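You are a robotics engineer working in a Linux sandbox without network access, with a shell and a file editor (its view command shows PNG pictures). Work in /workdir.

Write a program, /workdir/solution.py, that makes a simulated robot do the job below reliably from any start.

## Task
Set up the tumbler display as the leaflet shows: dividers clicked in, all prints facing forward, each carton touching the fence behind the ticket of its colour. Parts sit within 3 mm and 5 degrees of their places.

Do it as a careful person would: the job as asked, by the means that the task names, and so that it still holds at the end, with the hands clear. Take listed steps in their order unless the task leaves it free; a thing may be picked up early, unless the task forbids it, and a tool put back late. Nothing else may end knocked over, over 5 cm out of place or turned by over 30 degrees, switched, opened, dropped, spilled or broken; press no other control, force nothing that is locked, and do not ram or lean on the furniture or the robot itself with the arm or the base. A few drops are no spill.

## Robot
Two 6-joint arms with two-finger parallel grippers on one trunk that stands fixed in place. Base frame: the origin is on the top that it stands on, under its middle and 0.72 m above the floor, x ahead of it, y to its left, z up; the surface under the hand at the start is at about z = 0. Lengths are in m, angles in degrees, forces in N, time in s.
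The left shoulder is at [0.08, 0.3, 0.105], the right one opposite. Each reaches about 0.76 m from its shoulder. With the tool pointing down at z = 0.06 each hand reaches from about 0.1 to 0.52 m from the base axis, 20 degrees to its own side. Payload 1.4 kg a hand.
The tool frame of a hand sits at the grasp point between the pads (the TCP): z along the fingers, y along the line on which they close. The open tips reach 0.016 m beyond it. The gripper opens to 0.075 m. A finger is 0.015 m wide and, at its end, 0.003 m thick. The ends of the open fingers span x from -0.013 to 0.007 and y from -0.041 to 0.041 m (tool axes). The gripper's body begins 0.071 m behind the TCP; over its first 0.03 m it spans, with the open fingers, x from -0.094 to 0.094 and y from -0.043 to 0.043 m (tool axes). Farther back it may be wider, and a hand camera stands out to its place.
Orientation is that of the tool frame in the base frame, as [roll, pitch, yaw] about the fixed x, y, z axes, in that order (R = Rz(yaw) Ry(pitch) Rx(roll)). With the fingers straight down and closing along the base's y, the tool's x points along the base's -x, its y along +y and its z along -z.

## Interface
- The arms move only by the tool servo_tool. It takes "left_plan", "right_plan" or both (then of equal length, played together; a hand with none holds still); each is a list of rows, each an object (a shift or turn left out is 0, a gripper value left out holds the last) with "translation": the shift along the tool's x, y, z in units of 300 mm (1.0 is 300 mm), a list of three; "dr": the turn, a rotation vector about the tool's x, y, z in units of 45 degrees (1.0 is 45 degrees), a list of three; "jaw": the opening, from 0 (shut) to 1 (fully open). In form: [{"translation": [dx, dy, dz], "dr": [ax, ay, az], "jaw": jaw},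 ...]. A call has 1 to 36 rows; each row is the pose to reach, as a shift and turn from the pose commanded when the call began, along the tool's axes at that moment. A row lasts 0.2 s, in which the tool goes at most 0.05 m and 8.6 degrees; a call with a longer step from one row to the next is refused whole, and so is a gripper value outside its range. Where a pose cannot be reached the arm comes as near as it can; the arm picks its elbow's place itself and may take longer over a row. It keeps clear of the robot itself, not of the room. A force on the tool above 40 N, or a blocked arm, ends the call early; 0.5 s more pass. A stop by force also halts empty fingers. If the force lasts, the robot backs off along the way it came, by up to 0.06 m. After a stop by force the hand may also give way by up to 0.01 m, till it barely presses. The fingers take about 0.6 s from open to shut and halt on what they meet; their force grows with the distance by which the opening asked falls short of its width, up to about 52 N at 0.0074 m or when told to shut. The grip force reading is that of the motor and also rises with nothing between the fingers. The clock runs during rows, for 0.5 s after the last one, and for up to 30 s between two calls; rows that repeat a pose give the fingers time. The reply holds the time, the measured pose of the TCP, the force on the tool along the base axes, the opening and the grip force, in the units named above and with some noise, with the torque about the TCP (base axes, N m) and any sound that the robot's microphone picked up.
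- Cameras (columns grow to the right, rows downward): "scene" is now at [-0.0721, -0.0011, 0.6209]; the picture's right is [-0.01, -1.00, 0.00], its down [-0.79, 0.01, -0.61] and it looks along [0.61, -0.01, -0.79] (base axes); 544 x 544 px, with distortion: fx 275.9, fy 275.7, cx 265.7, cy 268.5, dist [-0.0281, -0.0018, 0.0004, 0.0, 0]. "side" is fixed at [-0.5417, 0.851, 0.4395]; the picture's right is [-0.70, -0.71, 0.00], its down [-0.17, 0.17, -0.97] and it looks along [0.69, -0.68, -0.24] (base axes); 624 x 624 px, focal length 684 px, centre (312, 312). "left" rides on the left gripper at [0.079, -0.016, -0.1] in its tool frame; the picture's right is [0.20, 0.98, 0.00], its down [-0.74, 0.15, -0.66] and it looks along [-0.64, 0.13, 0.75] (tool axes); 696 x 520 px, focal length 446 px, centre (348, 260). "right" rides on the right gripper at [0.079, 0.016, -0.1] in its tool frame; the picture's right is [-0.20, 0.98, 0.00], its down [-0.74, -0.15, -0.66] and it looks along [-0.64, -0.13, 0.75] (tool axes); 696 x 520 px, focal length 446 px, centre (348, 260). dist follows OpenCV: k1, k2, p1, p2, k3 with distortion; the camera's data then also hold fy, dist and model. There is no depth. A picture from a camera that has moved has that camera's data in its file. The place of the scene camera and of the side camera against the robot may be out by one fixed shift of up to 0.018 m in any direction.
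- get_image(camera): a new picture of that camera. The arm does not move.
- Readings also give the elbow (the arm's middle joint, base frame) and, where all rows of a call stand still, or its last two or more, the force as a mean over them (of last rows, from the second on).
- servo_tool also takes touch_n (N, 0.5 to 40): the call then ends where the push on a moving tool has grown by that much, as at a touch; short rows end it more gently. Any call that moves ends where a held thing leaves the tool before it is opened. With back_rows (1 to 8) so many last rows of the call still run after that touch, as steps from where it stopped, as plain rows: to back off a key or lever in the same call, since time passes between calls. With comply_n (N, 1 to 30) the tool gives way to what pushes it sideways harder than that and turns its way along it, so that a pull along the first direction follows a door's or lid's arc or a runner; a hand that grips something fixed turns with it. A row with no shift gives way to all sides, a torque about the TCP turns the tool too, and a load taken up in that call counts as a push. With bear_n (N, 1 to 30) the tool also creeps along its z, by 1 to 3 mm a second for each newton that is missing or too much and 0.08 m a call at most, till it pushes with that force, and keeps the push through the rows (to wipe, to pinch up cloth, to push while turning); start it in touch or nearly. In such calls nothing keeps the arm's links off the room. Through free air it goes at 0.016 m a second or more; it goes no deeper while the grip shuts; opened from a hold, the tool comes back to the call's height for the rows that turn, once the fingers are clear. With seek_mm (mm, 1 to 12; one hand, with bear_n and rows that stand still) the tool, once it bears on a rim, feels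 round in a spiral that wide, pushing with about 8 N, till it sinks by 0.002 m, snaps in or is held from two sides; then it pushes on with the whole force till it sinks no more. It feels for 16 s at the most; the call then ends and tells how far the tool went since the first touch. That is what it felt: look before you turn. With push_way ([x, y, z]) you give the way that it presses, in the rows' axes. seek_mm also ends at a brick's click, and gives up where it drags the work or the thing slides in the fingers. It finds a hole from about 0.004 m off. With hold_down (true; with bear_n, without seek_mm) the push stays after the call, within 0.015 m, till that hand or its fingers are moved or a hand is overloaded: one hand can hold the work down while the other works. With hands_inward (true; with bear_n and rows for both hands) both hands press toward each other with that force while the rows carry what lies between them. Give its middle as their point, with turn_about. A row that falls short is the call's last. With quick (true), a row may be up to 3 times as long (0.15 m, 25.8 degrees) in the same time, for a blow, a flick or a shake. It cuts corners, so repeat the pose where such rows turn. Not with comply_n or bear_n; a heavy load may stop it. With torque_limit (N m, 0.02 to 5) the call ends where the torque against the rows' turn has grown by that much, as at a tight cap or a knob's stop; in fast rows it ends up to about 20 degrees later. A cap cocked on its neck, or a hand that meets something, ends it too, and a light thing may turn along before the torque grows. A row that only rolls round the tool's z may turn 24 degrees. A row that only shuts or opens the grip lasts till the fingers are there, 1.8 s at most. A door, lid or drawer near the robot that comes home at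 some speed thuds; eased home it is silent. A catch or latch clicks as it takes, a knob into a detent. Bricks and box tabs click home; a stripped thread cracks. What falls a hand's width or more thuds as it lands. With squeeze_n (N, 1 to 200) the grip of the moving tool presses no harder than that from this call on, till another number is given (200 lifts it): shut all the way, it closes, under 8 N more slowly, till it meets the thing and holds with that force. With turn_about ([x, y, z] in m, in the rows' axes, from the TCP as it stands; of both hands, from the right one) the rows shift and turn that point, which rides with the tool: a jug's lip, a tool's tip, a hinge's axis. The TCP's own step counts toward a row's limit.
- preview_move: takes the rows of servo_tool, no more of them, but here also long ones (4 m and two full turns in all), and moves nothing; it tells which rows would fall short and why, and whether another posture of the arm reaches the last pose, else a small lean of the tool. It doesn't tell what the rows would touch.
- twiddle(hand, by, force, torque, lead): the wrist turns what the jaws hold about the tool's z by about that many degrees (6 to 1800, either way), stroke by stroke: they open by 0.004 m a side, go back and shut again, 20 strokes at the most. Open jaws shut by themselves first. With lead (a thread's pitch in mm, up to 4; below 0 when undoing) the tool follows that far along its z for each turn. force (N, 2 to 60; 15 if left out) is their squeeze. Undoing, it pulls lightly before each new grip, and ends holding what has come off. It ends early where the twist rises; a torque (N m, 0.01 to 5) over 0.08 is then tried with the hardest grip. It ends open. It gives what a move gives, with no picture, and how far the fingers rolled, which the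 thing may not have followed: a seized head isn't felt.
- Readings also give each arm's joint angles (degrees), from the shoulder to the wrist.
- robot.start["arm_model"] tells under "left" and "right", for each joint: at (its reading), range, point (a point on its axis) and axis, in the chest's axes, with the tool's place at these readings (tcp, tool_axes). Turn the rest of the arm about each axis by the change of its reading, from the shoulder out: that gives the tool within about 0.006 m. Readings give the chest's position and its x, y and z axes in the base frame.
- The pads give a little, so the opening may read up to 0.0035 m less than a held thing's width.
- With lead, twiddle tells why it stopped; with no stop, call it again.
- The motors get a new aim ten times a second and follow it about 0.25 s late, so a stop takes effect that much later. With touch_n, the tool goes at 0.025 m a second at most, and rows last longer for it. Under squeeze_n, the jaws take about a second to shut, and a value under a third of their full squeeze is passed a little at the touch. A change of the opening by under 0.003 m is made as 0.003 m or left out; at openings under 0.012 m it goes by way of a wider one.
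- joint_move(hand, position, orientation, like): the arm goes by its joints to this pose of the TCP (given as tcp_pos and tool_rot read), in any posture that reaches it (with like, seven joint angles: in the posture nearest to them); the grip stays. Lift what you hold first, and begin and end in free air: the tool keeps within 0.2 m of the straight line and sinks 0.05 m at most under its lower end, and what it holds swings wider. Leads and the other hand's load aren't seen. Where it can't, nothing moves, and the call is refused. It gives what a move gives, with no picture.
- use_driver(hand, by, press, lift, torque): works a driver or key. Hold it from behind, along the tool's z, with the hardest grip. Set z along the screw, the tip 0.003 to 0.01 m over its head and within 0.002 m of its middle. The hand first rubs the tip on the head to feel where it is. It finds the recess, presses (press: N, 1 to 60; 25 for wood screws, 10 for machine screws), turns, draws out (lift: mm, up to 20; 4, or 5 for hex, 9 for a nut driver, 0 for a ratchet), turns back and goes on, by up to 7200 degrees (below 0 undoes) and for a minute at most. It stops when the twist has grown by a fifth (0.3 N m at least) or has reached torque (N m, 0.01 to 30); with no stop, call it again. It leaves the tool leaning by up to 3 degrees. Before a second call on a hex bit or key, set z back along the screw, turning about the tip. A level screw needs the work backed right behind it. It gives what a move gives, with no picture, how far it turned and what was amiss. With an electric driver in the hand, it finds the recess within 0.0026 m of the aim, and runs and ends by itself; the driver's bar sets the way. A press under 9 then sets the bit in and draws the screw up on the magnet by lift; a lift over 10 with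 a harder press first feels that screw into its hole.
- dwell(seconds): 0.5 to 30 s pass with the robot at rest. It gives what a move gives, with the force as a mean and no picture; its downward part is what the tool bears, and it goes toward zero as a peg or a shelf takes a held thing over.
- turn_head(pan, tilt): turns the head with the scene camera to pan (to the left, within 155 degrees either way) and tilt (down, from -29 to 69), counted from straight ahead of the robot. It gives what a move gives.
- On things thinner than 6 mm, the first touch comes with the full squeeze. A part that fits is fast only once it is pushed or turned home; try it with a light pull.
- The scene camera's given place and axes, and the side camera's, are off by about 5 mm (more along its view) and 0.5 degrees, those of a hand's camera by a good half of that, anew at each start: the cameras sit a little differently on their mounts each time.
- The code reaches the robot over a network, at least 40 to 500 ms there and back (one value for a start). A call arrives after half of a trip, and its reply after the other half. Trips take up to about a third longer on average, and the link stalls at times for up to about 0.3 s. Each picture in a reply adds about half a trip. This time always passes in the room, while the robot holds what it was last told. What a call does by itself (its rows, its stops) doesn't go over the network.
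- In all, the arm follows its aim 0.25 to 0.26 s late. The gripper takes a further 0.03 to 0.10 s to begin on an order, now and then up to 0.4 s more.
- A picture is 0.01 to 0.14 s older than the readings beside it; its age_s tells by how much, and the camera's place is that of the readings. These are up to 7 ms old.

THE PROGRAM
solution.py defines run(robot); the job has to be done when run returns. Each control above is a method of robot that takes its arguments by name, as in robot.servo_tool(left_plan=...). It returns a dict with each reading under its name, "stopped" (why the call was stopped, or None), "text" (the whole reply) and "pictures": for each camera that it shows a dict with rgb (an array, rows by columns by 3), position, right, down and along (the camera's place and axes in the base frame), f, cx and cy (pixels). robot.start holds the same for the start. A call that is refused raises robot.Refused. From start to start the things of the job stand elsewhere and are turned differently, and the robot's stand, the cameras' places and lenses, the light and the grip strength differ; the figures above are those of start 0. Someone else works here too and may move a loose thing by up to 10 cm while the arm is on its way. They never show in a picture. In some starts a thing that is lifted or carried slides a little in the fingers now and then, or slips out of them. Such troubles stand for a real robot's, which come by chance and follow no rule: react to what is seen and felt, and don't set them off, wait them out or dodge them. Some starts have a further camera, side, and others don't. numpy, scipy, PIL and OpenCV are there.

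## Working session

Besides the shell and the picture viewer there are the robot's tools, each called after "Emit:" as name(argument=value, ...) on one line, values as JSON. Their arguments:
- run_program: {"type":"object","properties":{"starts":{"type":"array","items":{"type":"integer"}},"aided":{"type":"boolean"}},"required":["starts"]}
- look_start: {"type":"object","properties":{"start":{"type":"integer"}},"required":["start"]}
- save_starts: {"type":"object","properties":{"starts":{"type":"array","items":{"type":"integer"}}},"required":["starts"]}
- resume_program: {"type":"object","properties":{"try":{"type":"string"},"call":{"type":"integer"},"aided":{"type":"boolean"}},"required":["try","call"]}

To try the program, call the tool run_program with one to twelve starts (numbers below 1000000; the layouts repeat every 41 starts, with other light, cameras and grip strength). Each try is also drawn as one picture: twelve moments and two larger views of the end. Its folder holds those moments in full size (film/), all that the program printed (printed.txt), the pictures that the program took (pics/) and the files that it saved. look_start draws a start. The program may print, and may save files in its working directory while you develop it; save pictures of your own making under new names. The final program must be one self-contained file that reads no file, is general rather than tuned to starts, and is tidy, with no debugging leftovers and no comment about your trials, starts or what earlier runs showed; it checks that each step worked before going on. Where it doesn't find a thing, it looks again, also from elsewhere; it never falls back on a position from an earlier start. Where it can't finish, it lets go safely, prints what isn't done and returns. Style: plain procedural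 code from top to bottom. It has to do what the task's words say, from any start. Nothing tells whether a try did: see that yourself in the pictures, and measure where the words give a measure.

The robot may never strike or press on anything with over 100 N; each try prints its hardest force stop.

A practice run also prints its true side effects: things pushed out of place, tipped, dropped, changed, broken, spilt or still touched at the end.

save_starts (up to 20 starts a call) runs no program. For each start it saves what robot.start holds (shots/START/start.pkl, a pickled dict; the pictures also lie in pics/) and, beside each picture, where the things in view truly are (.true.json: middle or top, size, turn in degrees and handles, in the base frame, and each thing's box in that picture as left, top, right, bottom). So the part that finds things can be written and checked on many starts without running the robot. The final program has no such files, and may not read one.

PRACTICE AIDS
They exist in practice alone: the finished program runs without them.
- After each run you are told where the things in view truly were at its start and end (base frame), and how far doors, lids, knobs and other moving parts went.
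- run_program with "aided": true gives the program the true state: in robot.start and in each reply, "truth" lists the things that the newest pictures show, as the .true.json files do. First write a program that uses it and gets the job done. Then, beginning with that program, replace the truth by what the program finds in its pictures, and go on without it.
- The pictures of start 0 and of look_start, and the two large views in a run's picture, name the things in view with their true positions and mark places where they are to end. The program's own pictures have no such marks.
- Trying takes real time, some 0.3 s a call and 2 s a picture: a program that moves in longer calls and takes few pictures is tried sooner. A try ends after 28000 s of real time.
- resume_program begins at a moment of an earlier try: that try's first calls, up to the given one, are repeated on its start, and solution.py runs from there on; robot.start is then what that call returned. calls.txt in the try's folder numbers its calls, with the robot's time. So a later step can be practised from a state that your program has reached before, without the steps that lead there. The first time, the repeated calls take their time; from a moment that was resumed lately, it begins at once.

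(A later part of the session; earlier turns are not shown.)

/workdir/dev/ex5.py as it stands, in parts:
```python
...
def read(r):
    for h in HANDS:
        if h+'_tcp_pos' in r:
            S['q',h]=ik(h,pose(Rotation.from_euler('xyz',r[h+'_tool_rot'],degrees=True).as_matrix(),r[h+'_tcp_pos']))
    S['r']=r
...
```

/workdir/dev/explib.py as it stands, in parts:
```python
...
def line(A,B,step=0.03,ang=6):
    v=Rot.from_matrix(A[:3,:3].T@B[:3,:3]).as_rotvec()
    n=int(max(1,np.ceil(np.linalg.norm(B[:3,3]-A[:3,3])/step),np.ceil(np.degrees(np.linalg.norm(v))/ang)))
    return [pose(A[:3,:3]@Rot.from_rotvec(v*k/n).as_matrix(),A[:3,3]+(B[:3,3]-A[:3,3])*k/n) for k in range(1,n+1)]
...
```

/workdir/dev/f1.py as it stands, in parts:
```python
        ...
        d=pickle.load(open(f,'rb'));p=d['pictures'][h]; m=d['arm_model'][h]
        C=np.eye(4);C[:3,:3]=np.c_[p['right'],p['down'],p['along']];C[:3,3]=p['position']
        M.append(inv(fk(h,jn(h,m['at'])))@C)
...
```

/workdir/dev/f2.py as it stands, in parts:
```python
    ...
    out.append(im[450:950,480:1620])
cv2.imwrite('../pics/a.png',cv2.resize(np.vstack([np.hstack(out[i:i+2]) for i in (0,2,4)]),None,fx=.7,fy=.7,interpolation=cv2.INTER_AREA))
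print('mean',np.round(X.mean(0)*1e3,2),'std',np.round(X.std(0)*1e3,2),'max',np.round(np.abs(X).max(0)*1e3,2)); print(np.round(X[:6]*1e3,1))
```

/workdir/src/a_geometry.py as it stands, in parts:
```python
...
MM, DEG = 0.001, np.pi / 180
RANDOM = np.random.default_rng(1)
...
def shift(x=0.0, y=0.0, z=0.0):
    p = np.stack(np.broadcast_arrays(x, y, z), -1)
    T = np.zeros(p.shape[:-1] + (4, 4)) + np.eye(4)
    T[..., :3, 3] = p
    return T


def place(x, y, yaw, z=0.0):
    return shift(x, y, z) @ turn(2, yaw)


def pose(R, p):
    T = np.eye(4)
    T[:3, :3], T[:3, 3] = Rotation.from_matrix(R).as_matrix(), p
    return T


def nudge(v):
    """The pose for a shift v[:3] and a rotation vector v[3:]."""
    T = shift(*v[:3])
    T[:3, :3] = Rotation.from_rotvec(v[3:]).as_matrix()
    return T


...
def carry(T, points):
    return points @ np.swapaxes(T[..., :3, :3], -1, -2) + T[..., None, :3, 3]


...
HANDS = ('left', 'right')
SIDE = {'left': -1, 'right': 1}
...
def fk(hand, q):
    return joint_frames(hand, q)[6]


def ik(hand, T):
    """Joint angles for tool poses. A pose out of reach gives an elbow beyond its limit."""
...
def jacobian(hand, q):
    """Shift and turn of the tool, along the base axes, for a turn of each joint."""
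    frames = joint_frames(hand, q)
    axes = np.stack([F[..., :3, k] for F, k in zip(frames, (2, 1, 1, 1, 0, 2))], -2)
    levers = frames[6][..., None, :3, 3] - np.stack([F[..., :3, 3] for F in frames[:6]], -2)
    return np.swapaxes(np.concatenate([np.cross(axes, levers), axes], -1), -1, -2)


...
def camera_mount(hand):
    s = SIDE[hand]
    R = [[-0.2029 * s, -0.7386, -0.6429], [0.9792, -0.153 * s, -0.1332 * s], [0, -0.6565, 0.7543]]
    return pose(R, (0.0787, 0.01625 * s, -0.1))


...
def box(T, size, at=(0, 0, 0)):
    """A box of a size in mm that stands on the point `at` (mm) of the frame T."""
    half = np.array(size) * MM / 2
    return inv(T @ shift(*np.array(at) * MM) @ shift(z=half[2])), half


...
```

```bash
cd /workdir/dev; cat > an1.py <<'EOF'
import sys; sys.path.insert(0,'../src')
from a_geometry import *
import pickle
import matplotlib; matplotlib.use('Agg'); import matplotlib.pyplot as plt
np.set_printoptions(precision=2,suppress=True,linewidth=170)
fig,ax=plt.subplots(6,6,figsize=(20,15))
for si,s in enumerate((0,7,8)):
    L=pickle.load(open(f'../runs/009_start{s}/log.pkl','rb'))
    print('move time',np.mean([x[-1] for x in L if x[0]=='move']),'pic time',np.mean([x[-1] for x in L if x[0]=='pic']))
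    for hi,h in enumerate(HANDS):
        M=[x for x in L if x[0]=='move' and x[1]==h]
        e=np.array([x[2][-1]-x[3] for x in M])/DEG; d=np.array([x[2][-1]-x[2][-2] for x in M])/DEG
        for j in range(6):
            a=ax[2*si+hi,j]; a.plot(e[:,j],'k-',lw=.5); a.scatter(np.arange(len(e)),e[:,j],c=np.where(d[:,j]>0,'r','b'),s=np.where(np.abs(d).max(1)>.3,30,6)); a.grid()
plt.tight_layout(); plt.savefig('../pics/a.png',dpi=80)
EOF
python3 an1.py
```

```text
Traceback (most recent call last):
  File "/workdir/dev/an1.py", line 4, in <module>
    import matplotlib; matplotlib.use('Agg'); import matplotlib.pyplot as plt
    ^^^^^^^^^^^^^^^^^
ModuleNotFoundError: No module named 'matplotlib'
```

```bash
cd /workdir/dev; cat > plot.py <<'EOF'
import cv2,numpy as np
def panel(series,w=320,h=220,title=''):
    """series: list of (x,y,colour,radius or 0 for line)"""
    im=np.full((h,w,3),255,'u1'); X=np.concatenate([s[0] for s in series]); Y=np.concatenate([s[1] for s in series])
    x0,x1,y0,y1=X.min(),X.max()+1e-9,min(Y.min(),0),max(Y.max(),0)+1e-9
    f=lambda x,y:(int(8+(x-x0)/(x1-x0)*(w-16)),int(h-8-(y-y0)/(y1-y0)*(h-24)))
    cv2.line(im,f(x0,0),f(x1,0),(160,160,160),1)
    for x,y,c,r in series:
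        p=[f(a,b) for a,b in zip(x,y)]
        if r==0: cv2.polylines(im,[np.array(p)],False,c,1,cv2.LINE_AA)
        else:
            for q in p: cv2.circle(im,q,r,c,-1)
    cv2.putText(im,f'{title} y {y0:.2f}..{y1:.2f} x {x0:.3g}..{x1:.3g}',(3,12),0,.38,(0,0,0),1,cv2.LINE_AA); cv2.rectangle(im,(0,0),(w-1,h-1),(0,0,0),1)
    return im
def grid(P,n,out='../pics/a.png'):
    P=list(P)+[P[0]*0]*(-len(P)%n); cv2.imwrite(out,np.vstack([np.hstack(P[i:i+n]) for i in range(0,len(P),n)]))
EOF
cat > an1.py <<'EOF'
import sys; sys.path.insert(0,'../src')
from a_geometry import *
import pickle
from plot import *
np.set_printoptions(precision=2,suppress=True,linewidth=170)
P=[]
for si,s in enumerate((0,7,8)):
    L=pickle.load(open(f'../runs/009_start{s}/log.pkl','rb'))
    print('move time',np.mean([x[-1] for x in L if x[0]=='move']),'pic time',np.mean([x[-1] for x in L if x[0]=='pic']))
    for hi,h in enumerate(HANDS):
        M=[x for x in L if x[0]=='move' and x[1]==h]
        e=np.array([x[2][-1]-x[3] for x in M])/DEG; d=np.array([x[2][-1]-x[2][-2] for x in M])/DEG; n=np.arange(len(e)); big=np.abs(d).max(1)>.3
        for j in range(6):
            P.append(panel([(n,e[:,j],(0,0,0),0)]+[(n[m],e[m,j],c,r) for c,sg in(((0,0,255),1),((255,0,0),-1)) for m,r in(((d[:,j]*sg>0)&big,3),((d[:,j]*sg>0)&~big,1)) if m.any()],title=f'{s}{h[0]}{j}',w=300,h=190))
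grid(P,6)
EOF
python3 an1.py
```

```text
move time 0.8468443579143948 pic time 0.6221713120082639
move time 0.9053413103957203 pic time 0.7900429671665408
move time 0.8360482745700413 pic time 0.6412097058206234
```

View /workdir/pics/a.png

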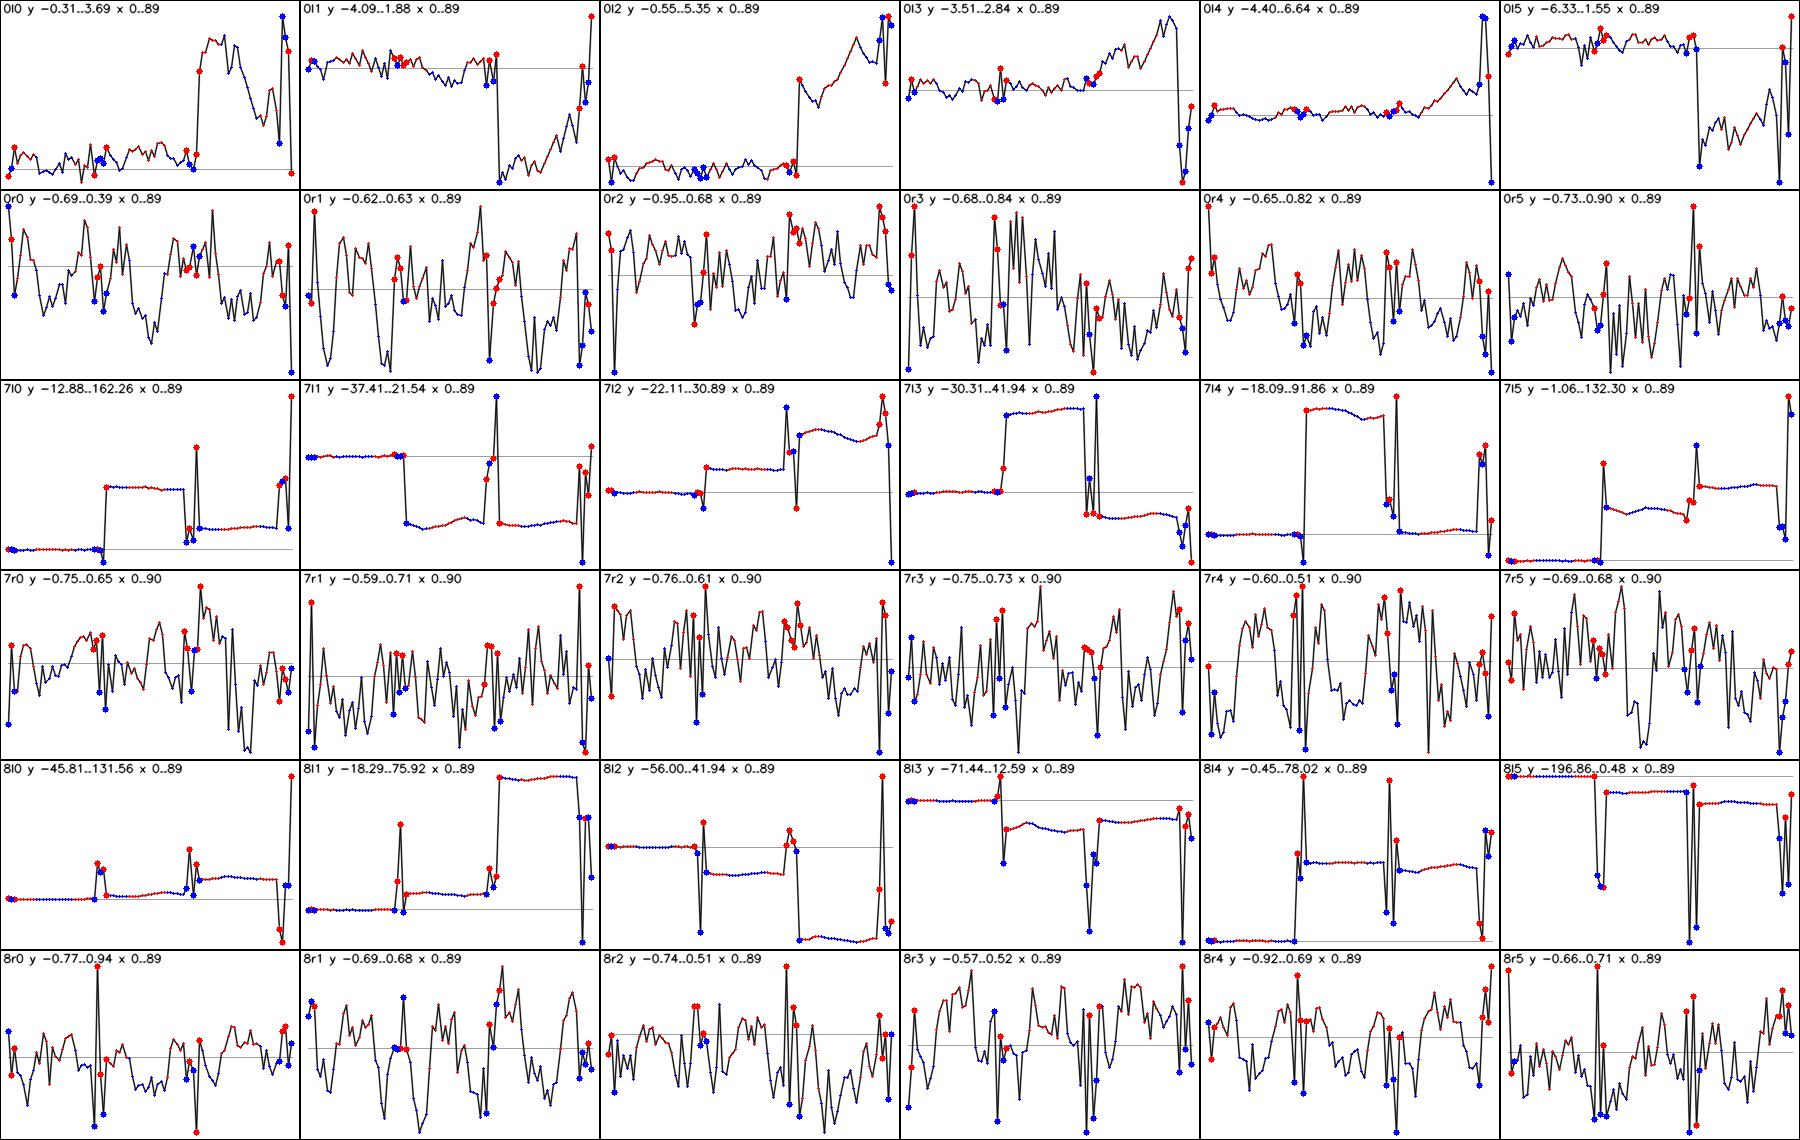

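```bash
cd /workdir/dev; cat > an2.py <<'EOF'
import sys; sys.path.insert(0,'../src')
from a_geometry import *
import pickle
np.set_printoptions(precision=2,suppress=True,linewidth=170)
for si,s in enumerate((0,7,8)):
    L=pickle.load(open(f'../runs/009_start{s}/log.pkl','rb'))
    k=0
    for x in L[1:]:
        k+=1
        if x[0]=='move' and np.abs(x[2][-1]-x[3]).max()>2*DEG:
            print(s,k,x[1],'from',x[2][0]/DEG,'to',x[2][-1]/DEG,'got',x[3]/DEG,len(x[2]),[ (a,b) for a,b in x[4].items() if not a.startswith(('left','right','chest'))]); print(fk(x[1],x[2][-1])[:3,3],fk(x[1],x[3])[:3,3]); break
L=pickle.load(open(f'../runs/009_start0/log.pkl','rb'))
M=[x for x in L if x[0]=='move' and x[1]=='right']
for x in M[2:29]: print((x[2][-1]-M[2][2][-1])/DEG,(x[3]-M[2][2][-1])/DEG,np.array(x[4]['right_joint angles']),(fk('right',x[2][-1])-fk('right',x[3]))[:3,3]/MM,x[4]['time'])
EOF
python3 an2.py; sed -n '1,3p;76,82p' ../runs/009_start0/calls.txt | cut -c1-300
```

```text
0 81 left from [-14.3  -10.57 126.28  57.46  52.37  -5.64] to [ 16.09 -65.24 162.59  70.28  57.48 -67.69] got [ 13.74 -61.15 159.51  69.64  56.69 -62.11] 13 [('stopped', None), ('time', 96.7), ('head pan, tilt', [-0.7, 52.4]), ('pictures', {})]
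[0.15 0.16 0.11] [0.14 0.16 0.12]
7 42 left from [-46.56 -47.66 143.94  37.84  10.67 -71.29] to [-70.17 -47.26 135.56  56.66 -22.38  73.83] got [-57.29 -47.5  140.48  46.3   -4.29  -4.16] 25 [('stopped', None), ('time', 59.6), ('head pan, tilt', [-2.3, 61.7]), ('pictures', {})]
[0.22 0.16 0.17] [0.17 0.14 0.12]
8 38 left from [-68.18 -47.14 143.01  50.1  -16.17  98.3 ] to [ -8.37 -22.   137.84  53.47  49.42 -89.1 ] got [-46.11 -37.95 141.38  51.27   8.1   28.16] 36 [('stopped', None), ('time', 47.2), ('head pan, tilt', [0.3, 58.2]), ('pictures', {})]
[0.23 0.12 0.15] [0.18 0.17 0.08]
[0. 0. 0. 0. 0. 0.] [ 0.19 -0.59  0.95 -0.84 -0.36  0.2 ] [ 64.3  25.1   0.   86.5  61.1 111.7 -74. ] [ 2.28 -0.42  0.92] 144.1
[ 0.25 -0.25 -0.25 -0.25 -0.25 -0.25] [ 0.33 -0.31 -0.11 -0.27 -0.37 -0.12] [ 64.4  25.3   0.   85.5  61.6 111.7 -74.3] [0.98 0.   0.51] 145.2
[ 0.5 -0.5 -0.5 -0.5 -0.5 -0.5] [ 0.43 -0.3  -0.73 -0.07 -0.49 -0.31] [ 64.6  25.4   0.   84.8  61.8 111.6 -74.5] [-0.05  1.01  0.43] 146.0
[ 0.75 -0.75 -0.75 -0.75 -0.75 -0.75] [ 0.51 -0.3  -1.   -0.48 -0.67 -0.69] [ 64.7  25.4   0.   84.5  61.4 111.4 -74.9] [-1.51  1.21  1.8 ] 146.8
[ 1. -1. -1. -1. -1. -1.] [ 0.81 -0.43 -1.37 -0.55 -0.81 -0.73] [ 65.   25.3   0.   84.1  61.4 111.2 -74.9] [-1.31  1.39  2.01] 147.7
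[ 1.25 -1.25 -1.25 -1.25 -1.25 -1.25] [ 1.21 -0.73 -1.69 -0.87 -1.05 -1.24] [ 65.4  24.9   0.   83.9  60.9 111.1 -75.5] [-0.84  0.05  1.27] 148.7
[ 1.5 -1.5 -1.5 -1.5 -1.5 -1.5] [ 1.46 -1.18 -1.72 -1.15 -1.38 -1.42] [ 65.6  24.5   0.   83.8  60.7 110.7 -75.6] [-0.3   0.7   1.06] 149.5
[ 1.25 -1.25 -1.25 -1.25 -1.25 -1.25] [ 1.28 -1.34 -1.08 -1.4  -1.33 -1.34] [ 65.4  24.4   0.   84.4  60.5 110.8 -75.6] [ 0.36 -0.15  0.27] 150.6
[ 1. -1. -1. -1. -1. -1.] [ 1.19 -1.35 -0.94 -1.25 -1.27 -1.17] [ 65.3  24.4   0.   84.5  60.7 110.8 -75.4] [ 1.29 -1.91 -1.79] 151.5
[ 0.75 -0.75 -0.75 -0.75 -0.75 -0.75] [ 1.07 -1.15 -0.87 -0.84 -0.84 -0.71] [ 65.2  24.5   0.   84.6  61.1 111.2 -74.9] [ 1.69 -2.29 -3.1 ] 152.3
[ 0.5 -0.5 -0.5 -0.5 -0.5 -0.5] [ 0.77 -0.76 -0.66 -0.64 -0.66 -0.63] [ 64.9  24.9   0.   85.   61.1 111.4 -74.9] [ 1.25 -2.59 -2.27] 153.2
[ 0.25 -0.25 -0.25 -0.25 -0.25 -0.25] [ 0.45 -0.23 -0.64 -0.12 -0.29 -0.22] [ 64.6  25.4   0.   85.   61.7 111.8 -74.5] [ 0.68 -2.   -1.59] 154.1
[0. 0. 0. 0. 0. 0.] [ 0.26  0.04 -0.3   0.11 -0.1   0.02] [ 64.4  25.7   0.   85.3  61.9 112.  -74.3] [ 1.28 -2.12 -0.88] 155.0
[-0.25  0.25  0.25  0.25  0.25  0.25] [-0.04 -0.06  0.01  0.27  0.01  0.11] [ 64.1  25.7   0.   85.5  62.1 112.1 -74.1] [ 1.15 -2.26 -2.72] 155.8
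[-0.5  0.5  0.5  0.5  0.5  0.5] [-0.38  0.25  0.39  0.19  0.24  0.21] [ 63.8  26.    0.   85.9  62.1 112.3 -74. ] [ 0.28 -2.51 -1.72] 156.7
[-0.75  0.75  0.75  0.75  0.75  0.75] [-0.63  0.52  0.51  0.51  0.35  0.37] [ 63.5  26.2   0.   86.   62.5 112.4 -73.8] [ 0.38 -3.06 -1.98] 157.6
[-1.  1.  1.  1.  1.  1.] [-0.76  0.81  0.67  0.96  0.63  0.68] [ 63.4  26.5   0.   86.2  62.8 112.7 -73.6] [ 1.14 -3.23 -2.09] 158.4
[-1.25  1.25  1.25  1.25  1.25  1.25] [-1.22  0.9   1.06  1.14  0.78  1.01] [ 62.9  26.6   0.   86.5  63.1 112.8 -73.2] [ 0.38 -2.01 -2.27] 159.3
[-1.5  1.5  1.5  1.5  1.5  1.5] [-1.44  1.34  1.31  1.73  1.02  1.29] [ 62.7  27.1   0.   86.8  63.7 113.1 -72.9] [ 1.18 -1.   -1.  ] 160.1
[-1.25  1.25  1.25  1.25  1.25  1.25] [-1.22  1.36  1.06  1.45  1.12  1.4 ] [ 62.9  27.    0.   86.7  63.3 113.2 -72.8] [ 0.48 -0.31  0.13] 161.2
[-1.  1.  1.  1.  1.  1.] [-1.09  1.36  0.62  1.59  0.98  1.25] [ 63.1  27.1   0.   86.1  63.5 113.1 -73. ] [-0.06  1.07  0.71] 162.0
[-0.75  0.75  0.75  0.75  0.75  0.75] [-0.82  1.31  0.54  1.12  0.85  1.14] [ 63.3  27.    0.   86.   63.  112.9 -73.1] [-0.12  1.24  2.62] 162.9
[-0.5  0.5  0.5  0.5  0.5  0.5] [-0.8   1.08  0.17  0.93  0.59  0.56] [ 63.4  26.8   0.   85.7  62.8 112.6 -73.6] [-1.62  1.79  2.18] 163.9
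[-0.25  0.25  0.25  0.25  0.25  0.25] [-0.5   0.72  0.05  0.5   0.3   0.22] [ 63.6  26.5   0.   85.5  62.5 112.4 -74. ] [-1.45  1.34  2.08] 164.8
[0. 0. 0. 0. 0. 0.] [-0.06  0.62 -0.18  0.43 -0.03  0.02] [ 64.1  26.3   0.   85.4  62.2 112.1 -74.2] [0.18 1.08 3.42] 165.6
[-57.23 -53.01  57.23 -28.21 -81.97 121.44] [-57.   -53.09  57.72 -28.94 -81.74 121.55] [  6.9 -27.3   0.  143.3  33.1  30.2  47. ] [ 0.33 -0.53  2.17] 173.2
[-46.28 -39.12  46.29 -18.32 -58.17  97.46] [-46.21 -39.36  46.57 -18.77 -58.38  97.78] [ 17.8 -13.6   0.  132.1  43.2  53.7  23.4] [ 0.22 -0.88 -0.27] 175.3
1 3.0 s servo_tool
2 7.0 s servo_tool
3 7.1 s get_image
76 83.9 s get_image
77 86.6 s servo_tool
78 86.8 s get_image
79 93.4 s servo_tool
80 93.5 s get_image
81 96.7 s servo_tool
82 96.8 s get_image
```

```bash
cd /workdir/src
cat > b_shapes.py <<'EOF'
# ---------------------------------------------------------------- shapes of the things
# In mm, in a frame at the middle of a thing's foot: x along it, z up, its front toward -y.

SIZE = {'deck': (250, 172, 18), 'header': (210, 4, 190), 'divider': (108, 4, 56), 'fence': (210, 3, 36),
        'ticket': (48, 3, 38), 'carton': (56, 56, 125)}
RIDGE = ((224, 12, 38), (0, 72, 0))
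# Slots in the deck: middle, length along x and y, and height of the rim.
DECK_SLOTS = ([(0, 72, 211.4, 5.2, 38), (0, -52, 211.6, 4.2, 18)]
              + [(x, 8, 5.2, 81.2, 18) for x in (-99, -33, 33, 99)] + [(x, -75, 49.3, 4.2, 18) for x in (-66, 0, 66)])


def ring(x, y, length, width, z):
    corners = [(x + a * length / 2, y + b * width / 2, z) for a, b in ((-1, -1), (1, -1), (1, 1), (-1, 1))]
    return [(corners[i - 1], corners[i]) for i in range(4)]


def box_edges(size, at=(0, 0, 0)):
    low, high = ring(at[0], at[1], *size[:2], at[2]), ring(at[0], at[1], *size[:2], at[2] + size[2])
    return low + high + [(a[0], b[0]) for a, b in zip(low, high)]


def shape(edges, blocks, step=4, darks=()):
    """Points along the edges with their directions, and the solid blocks.
    A dark edge has a dark hollow to its left, seen from above."""
    points, ways, dark = [], [], []
    for k, (a, b) in enumerate(np.array(list(edges) + list(darks), float)):
        n = max(1, int(norm(b - a) / step))
        points += [a + (b - a) * (i + 0.5) / n for i in range(n)]
        ways += [(b - a) / norm(b - a)] * n
        dark += [k >= len(edges)] * n
    return {'points': np.array(points) * MM, 'ways': np.array(ways), 'dark': np.array(dark), 'blocks': blocks}


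SHAPES = {
    'deck': shape(box_edges(SIZE['deck']) + box_edges((224, 12, 20), (0, 72, 18)) + [((-125, -64, 18), (125, -64, 18))],
                  [(SIZE['deck'], (0, 0, 0)), RIDGE], 5, sum((ring(*slot) for slot in DECK_SLOTS), [])),
}

EOF
cat > c_vision.py <<'EOF'
# ---------------------------------------------------------------- fitting shapes to pictures

WAYS = 8
FINGER_PARTS = [[(5, 0, 16), (6.3, 3, 16), (-7, 0, 16), (-7, 3, 16), (6.5, 7.5, -13), (6.5, 0, -13), (-29, 0, -13)],
                [(6.5, 7.5, -13), (6.5, 0, -13), (-29, 0, -13), (6.7, 28, -62), (6.7, 0, -62), (-68, 0, -62)]]


def make_view(picture):
    """Prepares a picture: straightened, with the distance to the nearest edge of each direction."""
    rgb = np.ascontiguousarray(picture['rgb'], np.uint8)
    K = np.array([[picture['f'], 0, picture['cx']], [0, picture.get('fy', picture['f']), picture['cy']], [0, 0, 1]])
    clear = np.zeros(rgb.shape[:2], np.uint8)
    clear[4:-4, 4:-4] = 1
    if picture.get('dist') is not None:
        rgb, clear = (cv2.undistort(a, K, np.array(picture['dist'], float)) for a in (rgb, clear))
    smooth = cv2.GaussianBlur(rgb.astype(np.float32), (0, 0), 0.8)
    tone = np.sqrt(smooth + 12) * 0.2
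    gx, gy = cv2.Sobel(tone, -1, 1, 0) / 4, cv2.Sobel(tone, -1, 0, 1) / 4
    best = (gx * gx + gy * gy).argmax(2)[..., None]
    gx, gy = (np.take_along_axis(g, best, 2)[..., 0] for g in (gx, gy))
    weak = max(0.03, 3.5 * np.median(np.hypot(gx, gy)))
    edge = cv2.Canny((gx * 4000).astype(np.int16), (gy * 4000).astype(np.int16), weak * 4000, weak * 6500,
                     L2gradient=True) > 0
    way = np.arctan2(gy, gx) * WAYS / np.pi
    far = [cv2.distanceTransform((~(edge & (np.abs((way - k + WAYS / 2) % WAYS - WAYS / 2) < 0.85))).astype(np.uint8),
                                 cv2.DIST_L2, 3) for k in range(WAYS)]
    T = pose(np.c_[picture['right'], picture['down'], picture['along']], picture['position'])
    return {'rgb': smooth, 'tone': tone, 'far': np.stack(far), 'weak': weak, 'K': K, 'T': T, 'clear': clear > 0}


def project(view, points):
    """Pixels of points that are given in the camera's frame."""
    return points[..., :2] / np.maximum(points[..., 2:], 0.005) * np.diag(view['K'])[:2] + view['K'][:2, 2]


def pixel(image, uv):
    """The image's values at these pixels; the border stands for what lies outside."""
    u = np.clip(np.rint(uv[..., 0]), 0, image.shape[1] - 1).astype(int)
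    v = np.clip(np.rint(uv[..., 1]), 0, image.shape[0] - 1).astype(int)
    return image[v, u]


def mask_fingers(view, mount, width):
    mask = np.zeros(view['clear'].shape, np.uint8)
    for part in FINGER_PARTS:
        for side in (-1, 1):
            corners = (np.array(part) * MM + (0, width / 2, 0)) * (1, side, 1)
            cv2.fillConvexPoly(mask, cv2.convexHull(project(view, carry(inv(mount), corners)).astype(np.int32)), 1)
    mask[455:] = 1
    view['clear'] &= cv2.dilate(mask, np.ones((11, 11))) == 0


def hidden(points, eye, boxes):
    """Which of the points the boxes hide from the eye."""
    out = np.zeros(len(points), bool)
    for to_box, half in boxes:
        p = carry(to_box, points)
        ray = carry(to_box, eye[None]) - p + 1e-12
        a, b = (0.0001 - half - p) / ray, (half - 0.0001 - p) / ray
        enter, leave = np.minimum(a, b).max(1), np.maximum(a, b).min(1)
        out |= (enter < leave) & (leave > 0) & (enter < 1)
    return out


def small_moves(v):
    """Poses for many shifts v[:, :3] and rotation vectors v[:, 3:]."""
    T = shift(*v[:, :3].T)
    T[:, :3, :3] = Rotation.from_rotvec(v[:, 3:]).as_matrix()
    return T


def in_sight(view, model, T, boxes):
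    """The model's points that the camera can see with the thing at T, in its frame: which, where, and normals."""
    points = carry(T, model['points'])
    uv = project(view, points)
    along = project(view, points + model['ways'] @ T[:3, :3].T * MM) - uv
    normals = along[:, ::-1] * (1, -1) / (norm(along, axis=1)[:, None] + 1e-9)
    seen = (points[:, 2] > 0.02) & pixel(view['clear'], uv) & (norm(along, axis=1) * points[:, 2] > 0.06)
    seen[seen] = ~hidden(model['points'][seen], inv(T)[:3, 3], boxes)
    return np.flatnonzero(seen), uv[seen], normals[seen]


def edge_offsets(view, uv, normals, dark, reach):
    """How far along its normal each point lies from an edge in the picture, and whether there is one."""
    steps = np.arange(-reach - 1.5, reach + 1.6, 0.5)
    at = (uv[:, None] + steps[:, None] * normals[:, None]).astype(np.float32)
    side = (normals[:, None, ::-1] * (1.2, -1.2)).astype(np.float32)
    line = sum(cv2.remap(view['tone'], at + k * side, None, cv2.INTER_LINEAR, borderMode=cv2.BORDER_REPLICATE)
               for k in (-1, 0, 1)) / 3
    change = line[:, 4:] - line[:, :-4]
    strength = np.where(dark[:, None], -change.mean(2), np.sqrt((change ** 2).mean(2)))
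    steps, mid = steps[3:-3], strength[:, 1:-1]
    peak = (mid >= strength[:, :-2]) & (mid > strength[:, 2:]) & (mid > 0.6 * view['weak'])
    k = (peak * np.sqrt(np.abs(mid)) * np.exp(-(steps / reach) ** 2)).argmax(1)
    rows = np.arange(len(k))
    a, b, c = strength[rows, k], strength[rows, k + 1], strength[rows, k + 2]
    return steps[k] + np.clip(0.25 * (a - c) / (a - 2 * b + c - 1e-9), -0.5, 0.5), peak[rows, k]


def refine(view, model, T, spread, z, boxes):
    """Draws the model onto the edges near it. The pose is T moved by spread @ z, with z of unit variance."""
    info, share, count = np.eye(len(z)), 0.0, 0
    for reach in (5, 3.5, 2.5, 2):
        now = T @ nudge(spread @ z)
        k, uv, normals = in_sight(view, model, now, boxes)
        if len(k) < 8:
            return z, info, 0.0, 0
        offsets, found = edge_offsets(view, uv, normals, model['dark'][k], reach)
        tries = T @ small_moves((z + 0.001 * np.eye(len(z))) @ spread.T)
        J = ((project(view, carry(tries, model['points'][k])) - uv) * normals).sum(2).T / 0.001
        step = np.zeros(len(z))
        for _ in range(4):
            miss = offsets - J @ step
            weight = found / (1 + (miss * 4 / reach) ** 2) / (1 + len(k) / 150)
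            info = np.eye(len(z)) + J.T @ (J * weight[:, None])
            step = np.linalg.solve(info, J.T @ (weight * offsets) - z)
        z = z + step
        share, count = np.mean(found * np.exp(-(offsets - J @ step) ** 2 / 2)), len(k)
    return z, info, share, count


def fit(view, model, T, spread, boxes):
    """Finds a thing near the pose T in the camera's frame; the columns of spread are its likely errors.
    The boxes, in the thing's frame, may hide it. Gives z, its information, the share of the
    edge points that were found and their number."""
    n = spread.shape[1]
    k, uv, normals = in_sight(view, model, T, boxes)
    if len(k) < 8:
        return np.zeros(n), np.eye(n), 0.0, 0
    some = RANDOM.permutation(len(k))[:160]
    points = model['points'][k[some]].astype(np.float32)
    ways = np.rint(np.arctan2(normals[some, 1], normals[some, 0]) * WAYS / np.pi).astype(int) % WAYS
    J = (project(view, carry(T @ small_moves(0.01 * spread.T), points)) - uv[some]).reshape(n, -1) / 0.01
    sizes, axes = np.linalg.eigh(J @ J.T / len(some))
    sizes = np.sqrt(np.maximum(sizes, 1e-9))
    axes, sizes = axes[:, sizes > 0.5], sizes[sizes > 0.5]
    far = np.where(view['clear'], view['far'], -1).reshape(-1, view['far'].shape[2])
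    Z, blur = np.zeros((1, len(sizes))), max(sizes.max(initial=0), 2.0)
    scatter, many = np.full(len(sizes), 1.3), 3000 if blur > 8 else 600
    while blur > 2:
        blur = max(min(blur * 0.5, 16), 2)
        Z = np.vstack([Z, Z[RANDOM.integers(len(Z), size=many)] + RANDOM.normal(size=(many, len(sizes))) * scatter])
        at = project(view, carry((T @ small_moves(Z @ (spread @ axes).T)).astype(np.float32), points))
        at[..., 1] = np.clip(at[..., 1], 0, len(view['clear']) - 1) + ways * len(view['clear'])
        distance = pixel(far, at)
        score = np.where(distance < 0, 0.3, np.maximum(0, 1 - distance / (2 * blur))).mean(1) - 0.003 * (Z * Z).sum(1)
        order = np.argsort(-score)[:300]
        kept = []
        for i in order:
            if len(kept) < 12 and all(norm((Z[i] - Z[j]) * sizes) > blur for j in kept):
                kept.append(i)
        Z, scatter, many = Z[kept], np.minimum(0.55 * blur / sizes, 0.7), 1200
    fits = [refine(view, model, T, spread, axes @ z, boxes) for z in Z[:4]]
    return max(fits, key=lambda f: f[2] * min(1, f[3] / len(k)) ** 0.5 - 0.003 * f[0] @ f[0])


def carry_errors(T):
    """Turns small shifts and turns along the outer axes, about the outer origin, into those in the frame T."""
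    R = T[:3, :3].T
    return np.block([[R, R @ np.cross(np.eye(3), T[:3, 3]).T], [np.zeros((3, 3)), R]])


def finger_shape(hand, width):
    """The edges of the two fingers that stand out against the room in the hand's camera, in the tool's frame."""
    edges = []
    for side in (-1, 1):
        lines = [((6.3, 3.4, 10.5), (6.5, 7, -10)), ((6.5, 8.9, -16.5), (6.7, 19, -41))]
        if side * SIDE[hand] * 0.01625 < width / 2 - 0.004:
            lines += [((3, 0, 14.1), (-4.7, 0, 14)), ((-9.5, 0.1, 10.5), (-38.7, 1.1, -25.2))]
        for k, line in enumerate(lines):
            line = (np.array(line) + (0, width / 2 / MM, 0)) * (1, side, 1)
            edges.append(line[::side if k > 1 else -side])
    return shape([], [], 1.5, edges)

EOF
cat > ../dev/dbg.py <<'EOF'
def draw(view,items,name=None,scale=1):
    im=np.clip(view['rgb'][...,::-1],0,255).astype('u1').copy()
    im[~view['clear']]=im[~view['clear']]*.7+(30,0,0)
    if scale!=1: im=cv2.resize(im,None,fx=scale,fy=scale,interpolation=cv2.INTER_CUBIC)
    for model,T,boxes,col in items:
        k,uv,n=in_sight(view,model,T,boxes)
        for u in uv: cv2.circle(im,tuple((((u+.5)*scale-.5)*16).astype(int)),14,col,-1,cv2.LINE_AA,4)
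    if name: cv2.imwrite(name,im)
    return im
EOF
cd ../dev; cat > an3.py <<'EOF'
import pickle,time,sys
exec(''.join(open(f'../src/{n}.py').read() for n in('a_geometry','b_shapes','c_vision'))+open('dbg.py').read())
np.set_printoptions(precision=2,suppress=True,linewidth=170)
OUT={};ims=[]
for s in (0,7,8):
    L=pickle.load(open(f'../runs/009_start{s}/log.pkl','rb'))
    x=[x for x in L[0][1] if x['name']=='display deck'][0]; D=place(*x['centre'][:2],x['yaw']*DEG)
    M={}
    for x in L:
        if x[0]!='pic' or x[1]=='scene': continue
        _,h,tag,p,q,w,_=x; t=time.time(); v=make_view(p); t1=time.time()
        if tag=='park':
            T=inv(camera_mount(h)); sp=carry_errors(T)@np.diag([.003]*3+[.005]*3); fm=finger_shape(h,w)
            z,info,sh,n=fit(v,fm,T,sp,[]); M[h]=inv(T@nudge(sp@z)); print(s,h,'mount',z,sh,n); ims.append(draw(v,[(fm,inv(M[h]),[],(0,255,0))])); continue
        mask_fingers(v,M[h],w); F=v['T']@inv(camera_mount(h)); q=ik(h,F); T=inv(F@M[h])@D
        sp=carry_errors(shift(*-F[:3,3])@D)@jacobian(h,q)*np.array([1,1,1,2,2,2])*DEG; sp=np.c_[sp,np.diag([.002,.002,.001,.003,.003,.01])]
        bx=[box(np.eye(4),*b) for b in SHAPES['deck']['blocks']]
        z,info,sh,n=fit(v,SHAPES['deck'],T,sp,bx); T1=T@nudge(sp@z)
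        Ft=D@inv(T1)@inv(M[h]); OUT.setdefault((s,h),[]).append((tag,q,T1,M[h],D,sh,n))
        if s==0 or sh<.5: print(tag,h,q/DEG//1,(ik(h,Ft)-q)/DEG,(Ft-F)[:3,3]/MM,round(sh,2),n,round(t1-t,2),round(time.time()-t1,2))
        if sh<.6 or tag=='deck0': ims.append(draw(v,[(SHAPES['deck'],T,bx,(0,0,255)),(SHAPES['deck'],T1,bx,(0,255,0))]))
pickle.dump(OUT,open('fits.pkl','wb'))
from plot import grid
grid([cv2.resize(i,None,fx=.6,fy=.6,interpolation=cv2.INTER_AREA) for i in ims[:16]],4)
EOF
python3 an3.py
```

```text
0 left mount [0.1  1.03 0.02 0.23 0.01 0.29] 0.9495925225292202 130
deck0 left [-60. -20. 109.  68.  -2. -31.] [ 0.63  0.72  0.08  1.04 -0.07  2.6 ] [ 1.63  6.08 -4.25] 0.89 698 0.08 0.11
deck1 left [ -5. -46. 158.  48.  48. -72.] [-0.37  1.96  0.07 -0.81 -0.02  1.69] [-0.38 -0.42 -3.91] 0.89 479 0.08 0.1
step1_1.5 left [ -3. -48. 157.  49.  49. -74.] [-0.41  1.64  0.24 -0.89 -0.01  1.5 ] [-0.42 -0.56 -4.  ] 0.9 505 0.08 0.1
step1_-1.5 left [ -6. -45. 160.  46.  47. -71.] [ 0.02  1.67 -0.06 -0.76  0.02  1.78] [ 0.65  0.26 -2.76] 0.88 460 0.08 0.11
back1 left [ -5. -47. 158.  48.  48. -73.] [-0.11  1.9   0.05 -0.77 -0.06  1.68] [ 0.28  0.1  -3.77] 0.89 485 0.09 0.1
deck2 left [ 13. -44. 158.  62.  61. -49.] [-1.64 -0.02  0.2  -2.09  0.03 -1.15] [ 0.44 -2.1  -0.91] 0.86 600 0.09 0.11
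deck3 left [ -19.  -59.  157.   33.   44. -102.] [ 0.26  1.44  0.1  -0.01  0.06  2.4 ] [ 0.43  0.34 -5.48] 0.9 668 0.09 0.11
deck4 left [-28. -16. 127.  56.  43. -82.] [ 0.27  0.89 -0.02  0.64 -0.26  2.07] [-0.61  2.18 -4.52] 0.86 545 0.08 0.1
deck5 left [-66. -23. 114.  60.  -7. -52.] [0.67 0.64 0.28 0.91 0.14 2.69] [ 1.36  6.18 -6.28] 0.89 642 0.08 0.09
deck6 left [-45. -15. 106.  67.   8. 104.] [ 0.13  0.75 -0.11  1.21 -0.06  2.31] [-1.01  1.57 -4.33] 0.92 509 0.08 0.09
step6_1.5 left [-47. -13. 107.  65.   7. 103.] [ 0.39  0.78 -0.14  1.18  0.01  2.31] [-0.13  2.44 -4.18] 0.92 511 0.08 0.1
step6_-1.5 left [-44. -16. 104.  68.   9. 105.] [ 0.04  0.74 -0.08  1.15 -0.08  2.21] [-1.19  1.05 -4.44] 0.91 507 0.08 0.1
back6 left [-45. -15. 105.  67.   8. 104.] [ 0.4   0.73 -0.14  1.22  0.01  2.32] [-0.24  2.4  -4.15] 0.92 509 0.08 0.09
deck7 left [-25. -31. 136.  40.  41. -42.] [ 0.04  1.29 -0.19  0.74  0.03  2.3 ] [-0.38  1.36 -5.34] 0.9 549 0.07 0.09
deck8 left [-38.  15.  80.  76.   2.  90.] [ 0.12  0.98 -0.77  1.38  0.04  1.91] [-0.27  1.03 -2.8 ] 0.93 687 0.08 0.1
deck9 left [-78. -47. 154.  37. -37.  96.] [ 1.91  0.26  1.02 -0.79  1.12  4.28] [ 3.51  1.8  -6.19] 0.86 584 0.08 0.09
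deck10 left [-15. -11. 126.  57.  51.  -6.] [-0.29  0.96 -0.5   0.63 -0.21  1.49] [-0.03  0.09 -2.15] 0.88 541 0.08 0.09
deck11 left [ 13. -61. 159.  69.  56. -63.] [-1.79  0.28  0.56 -2.37 -0.1  -0.91] [ 0.51 -1.62 -2.12] 0.9 546 0.08 0.09
step11_1.5 left [ 14. -64. 158.  66.  56. -67.] [-1.84  0.29  0.58 -2.3  -0.27 -0.96] [ 0.52 -1.75 -2.2 ] 0.9 528 0.08 0.09
step11_-1.5 left [ 13. -61. 159.  69.  56. -64.] [-1.58  0.27  0.58 -2.4  -0.12 -0.92] [ 1.08 -1.3  -2.25] 0.9 545 0.08 0.09
back11 left [ 14. -63. 158.  67.  55. -66.] [-1.84  0.26  0.64 -2.32 -0.18 -0.92] [ 0.34 -1.84 -2.41] 0.9 527 0.08 0.1
deck12 left [-20. -55. 155.  29.  31. -97.] [ 0.67  1.59  0.2  -0.24  0.53  2.55] [ 0.82  0.99 -6.58] 0.93 591 0.08 0.1
deck13 left [-45.  14.  81.  73.  -1.  21.] [ 0.27  0.79 -0.3   1.05  0.01  2.05] [ 0.53  3.74 -3.04] 0.93 372 0.08 0.09
deck14 left [-70.   2. 101.  67.  -8. -17.] [ 0.72  0.76  0.07  1.07 -0.02  2.66] [ 3.17  6.96 -3.3 ] 0.91 629 0.08 0.1
deck15 left [  3. -53. 151.  34.  54. -43.] [-0.9   1.2   0.34 -0.82 -0.34  0.94] [ 0.7  -1.53 -4.74] 0.88 405 0.08 0.09
0 right mount [ 0.01 -0.22 -0.44 -0.4  -0.43 -0.77] 0.9565298611281474 130
deck0 right [ 67. -19. 126.  52.   9. -63.] [-1.24  1.07  0.21  0.86  1.15 -2.43] [ 6.73 -7.83 -4.23] 0.86 695 0.08 0.11
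deck1 right [ 64.  25.  86.  61.  21. -75.] [-0.55  1.17 -0.6   1.5   1.3  -2.03] [ 5.26 -5.77 -2.62] 0.83 454 0.08 0.09
step1_1.5 right [ 65.  24.  83.  60.  20. -76.] [-0.92  1.18 -0.53  1.49  1.19 -2.14] [ 7.36 -7.43 -3.74] 0.81 405 0.08 0.08
step1_-1.5 right [ 62.  27.  86.  63.  23. -74.] [-0.49  1.18 -0.68  1.42  1.4  -1.99] [ 5.18 -5.04 -1.71] 0.84 393 0.08 0.09
back1 right [ 64.  26.  85.  62.  22. -75.] [-0.75  1.23 -0.63  1.53  1.36 -1.99] [ 6.4 -6.8 -2.7] 0.81 450 0.08 0.09
deck2 right [  7. -28. 143.  32. -60.  47.] [ 0.76  1.29 -0.18 -0.13  1.92 -0.46] [ 2.44  0.76 -7.69] 0.86 658 0.08 0.09
deck3 right [ 18. -14. 132.  43. -37.  23.] [ 0.01  1.2  -0.31  0.69  1.63 -1.08] [ 0.86 -4.09 -6.67] 0.87 531 0.08 0.09
deck4 right [ 61. -12. 119.  44.  -8. -31.] [-0.98  1.17 -0.09  1.31  1.12 -2.28] [ 6.58 -8.31 -6.39] 0.9 632 0.07 0.11
deck5 right [ 47. -20. 126.  39. -19.  21.] [-0.5   1.34 -0.34  1.48  1.31 -2.17] [ 3.66 -6.91 -8.18] 0.89 554 0.08 0.1
deck6 right [ 17. -13. 145.  26. -63. 107.] [ 0.36  1.59 -0.56  0.36  1.75 -0.86] [ 2.22  1.03 -8.46] 0.87 656 0.08 0.1
step6_1.5 right [ 19. -12. 147.  27. -64. 106.] [-0.07  1.59 -0.66  0.59  1.76 -1.06] [ 3.35 -0.22 -8.16] 0.87 582 0.08 0.1
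step6_-1.5 right [ 16. -15. 144.  25. -62. 108.] [ 0.47  1.29 -0.27  0.08  1.79 -0.55] [ 1.86  1.25 -8.53] 0.86 644 0.08 0.1
back6 right [ 17. -14. 146.  26. -63. 107.] [ 0.17  1.47 -0.46  0.22  1.81 -0.67] [ 3.    0.38 -8.44] 0.87 664 0.08 0.1
deck7 right [  34.   -3.   95.   76.  -24. -100.] [-0.1   0.88 -0.25  1.32  1.67 -1.21] [ 0.94 -5.86 -4.62] 0.89 691 0.08 0.1
deck8 right [ 64.  -8. 110.  51.   3. -90.] [-0.86  1.07 -0.11  1.47  1.18 -2.23] [ 5.79 -7.32 -5.95] 0.86 536 0.08 0.09
deck9 right [ 32.  -5. 136.  29. -53.  84.] [-0.25  1.7  -0.57  1.03  1.44 -1.85] [ 2.17 -2.12 -9.54] 0.89 489 0.08 0.09
deck10 right [ 77. -20. 127.  55.  26. -61.] [-1.62  0.71  0.46  0.54  1.03 -3.  ] [ 8.1  -7.2  -2.12] 0.85 681 0.08 0.1
deck11 right [ 28.  11. 104.  58. -32.  42.] [ 0.05  1.21 -1.02  1.67  1.69 -1.47] [ 0.37 -4.64 -5.13] 0.88 523 0.08 0.09
step11_1.5 right [ 29.  12. 105.  60. -30.  41.] [-0.34  1.25 -1.05  1.66  1.62 -1.56] [ 1.89 -6.13 -4.66] 0.88 542 0.08 0.09
step11_-1.5 right [ 27.  10. 102.  57. -33.  44.] [ 0.07  1.19 -0.94  1.67  1.73 -1.47] [ 0.2  -4.52 -5.94] 0.86 497 0.08 0.09
back11 right [ 28.  10. 104.  58. -32.  43.] [-0.25  1.16 -0.96  1.68  1.67 -1.47] [ 1.37 -5.84 -5.22] 0.88 526 0.08 0.09
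deck12 right [ 37.  -6. 111.  60. -16.  -4.] [-0.52  1.23 -0.45  1.36  1.5  -1.73] [ 2.61 -7.85 -4.52] 0.84 688 0.07 0.1
deck13 right [ 45. -31. 136.  40. -21.  84.] [-1.32  1.23  0.54  0.48  0.86 -2.52] [  4.77  -6.69 -11.69] 0.87 591 0.08 0.1
deck14 right [ 22. -34. 150.  14. -52.  65.] [ 0.18  1.95 -0.48  0.76  1.69 -1.61] [ 4.35 -0.23 -9.4 ] 0.88 693 0.08 0.1
deck15 right [ 67. -21. 133.  29.  25. -38.] [-1.11  1.33  0.22  0.34  0.76 -2.56] [ 6.48 -6.73 -5.59] 0.89 564 0.08 0.09
7 left mount [ 0.13 -0.64  2.93  0.79 -0.25  0.38] 0.9439967290337583 130
7 right mount [ 1.4   0.16 -0.79 -0.07 -0.17 -1.32] 0.9577554525832874 130
8 left mount [-0.07 -0.02  1.52  0.04 -0.53 -0.72] 0.9564054432002315 130
8 right mount [-0.13 -0.54  1.69  0.06 -0.03  0.13] 0.9431610608767194 130
```

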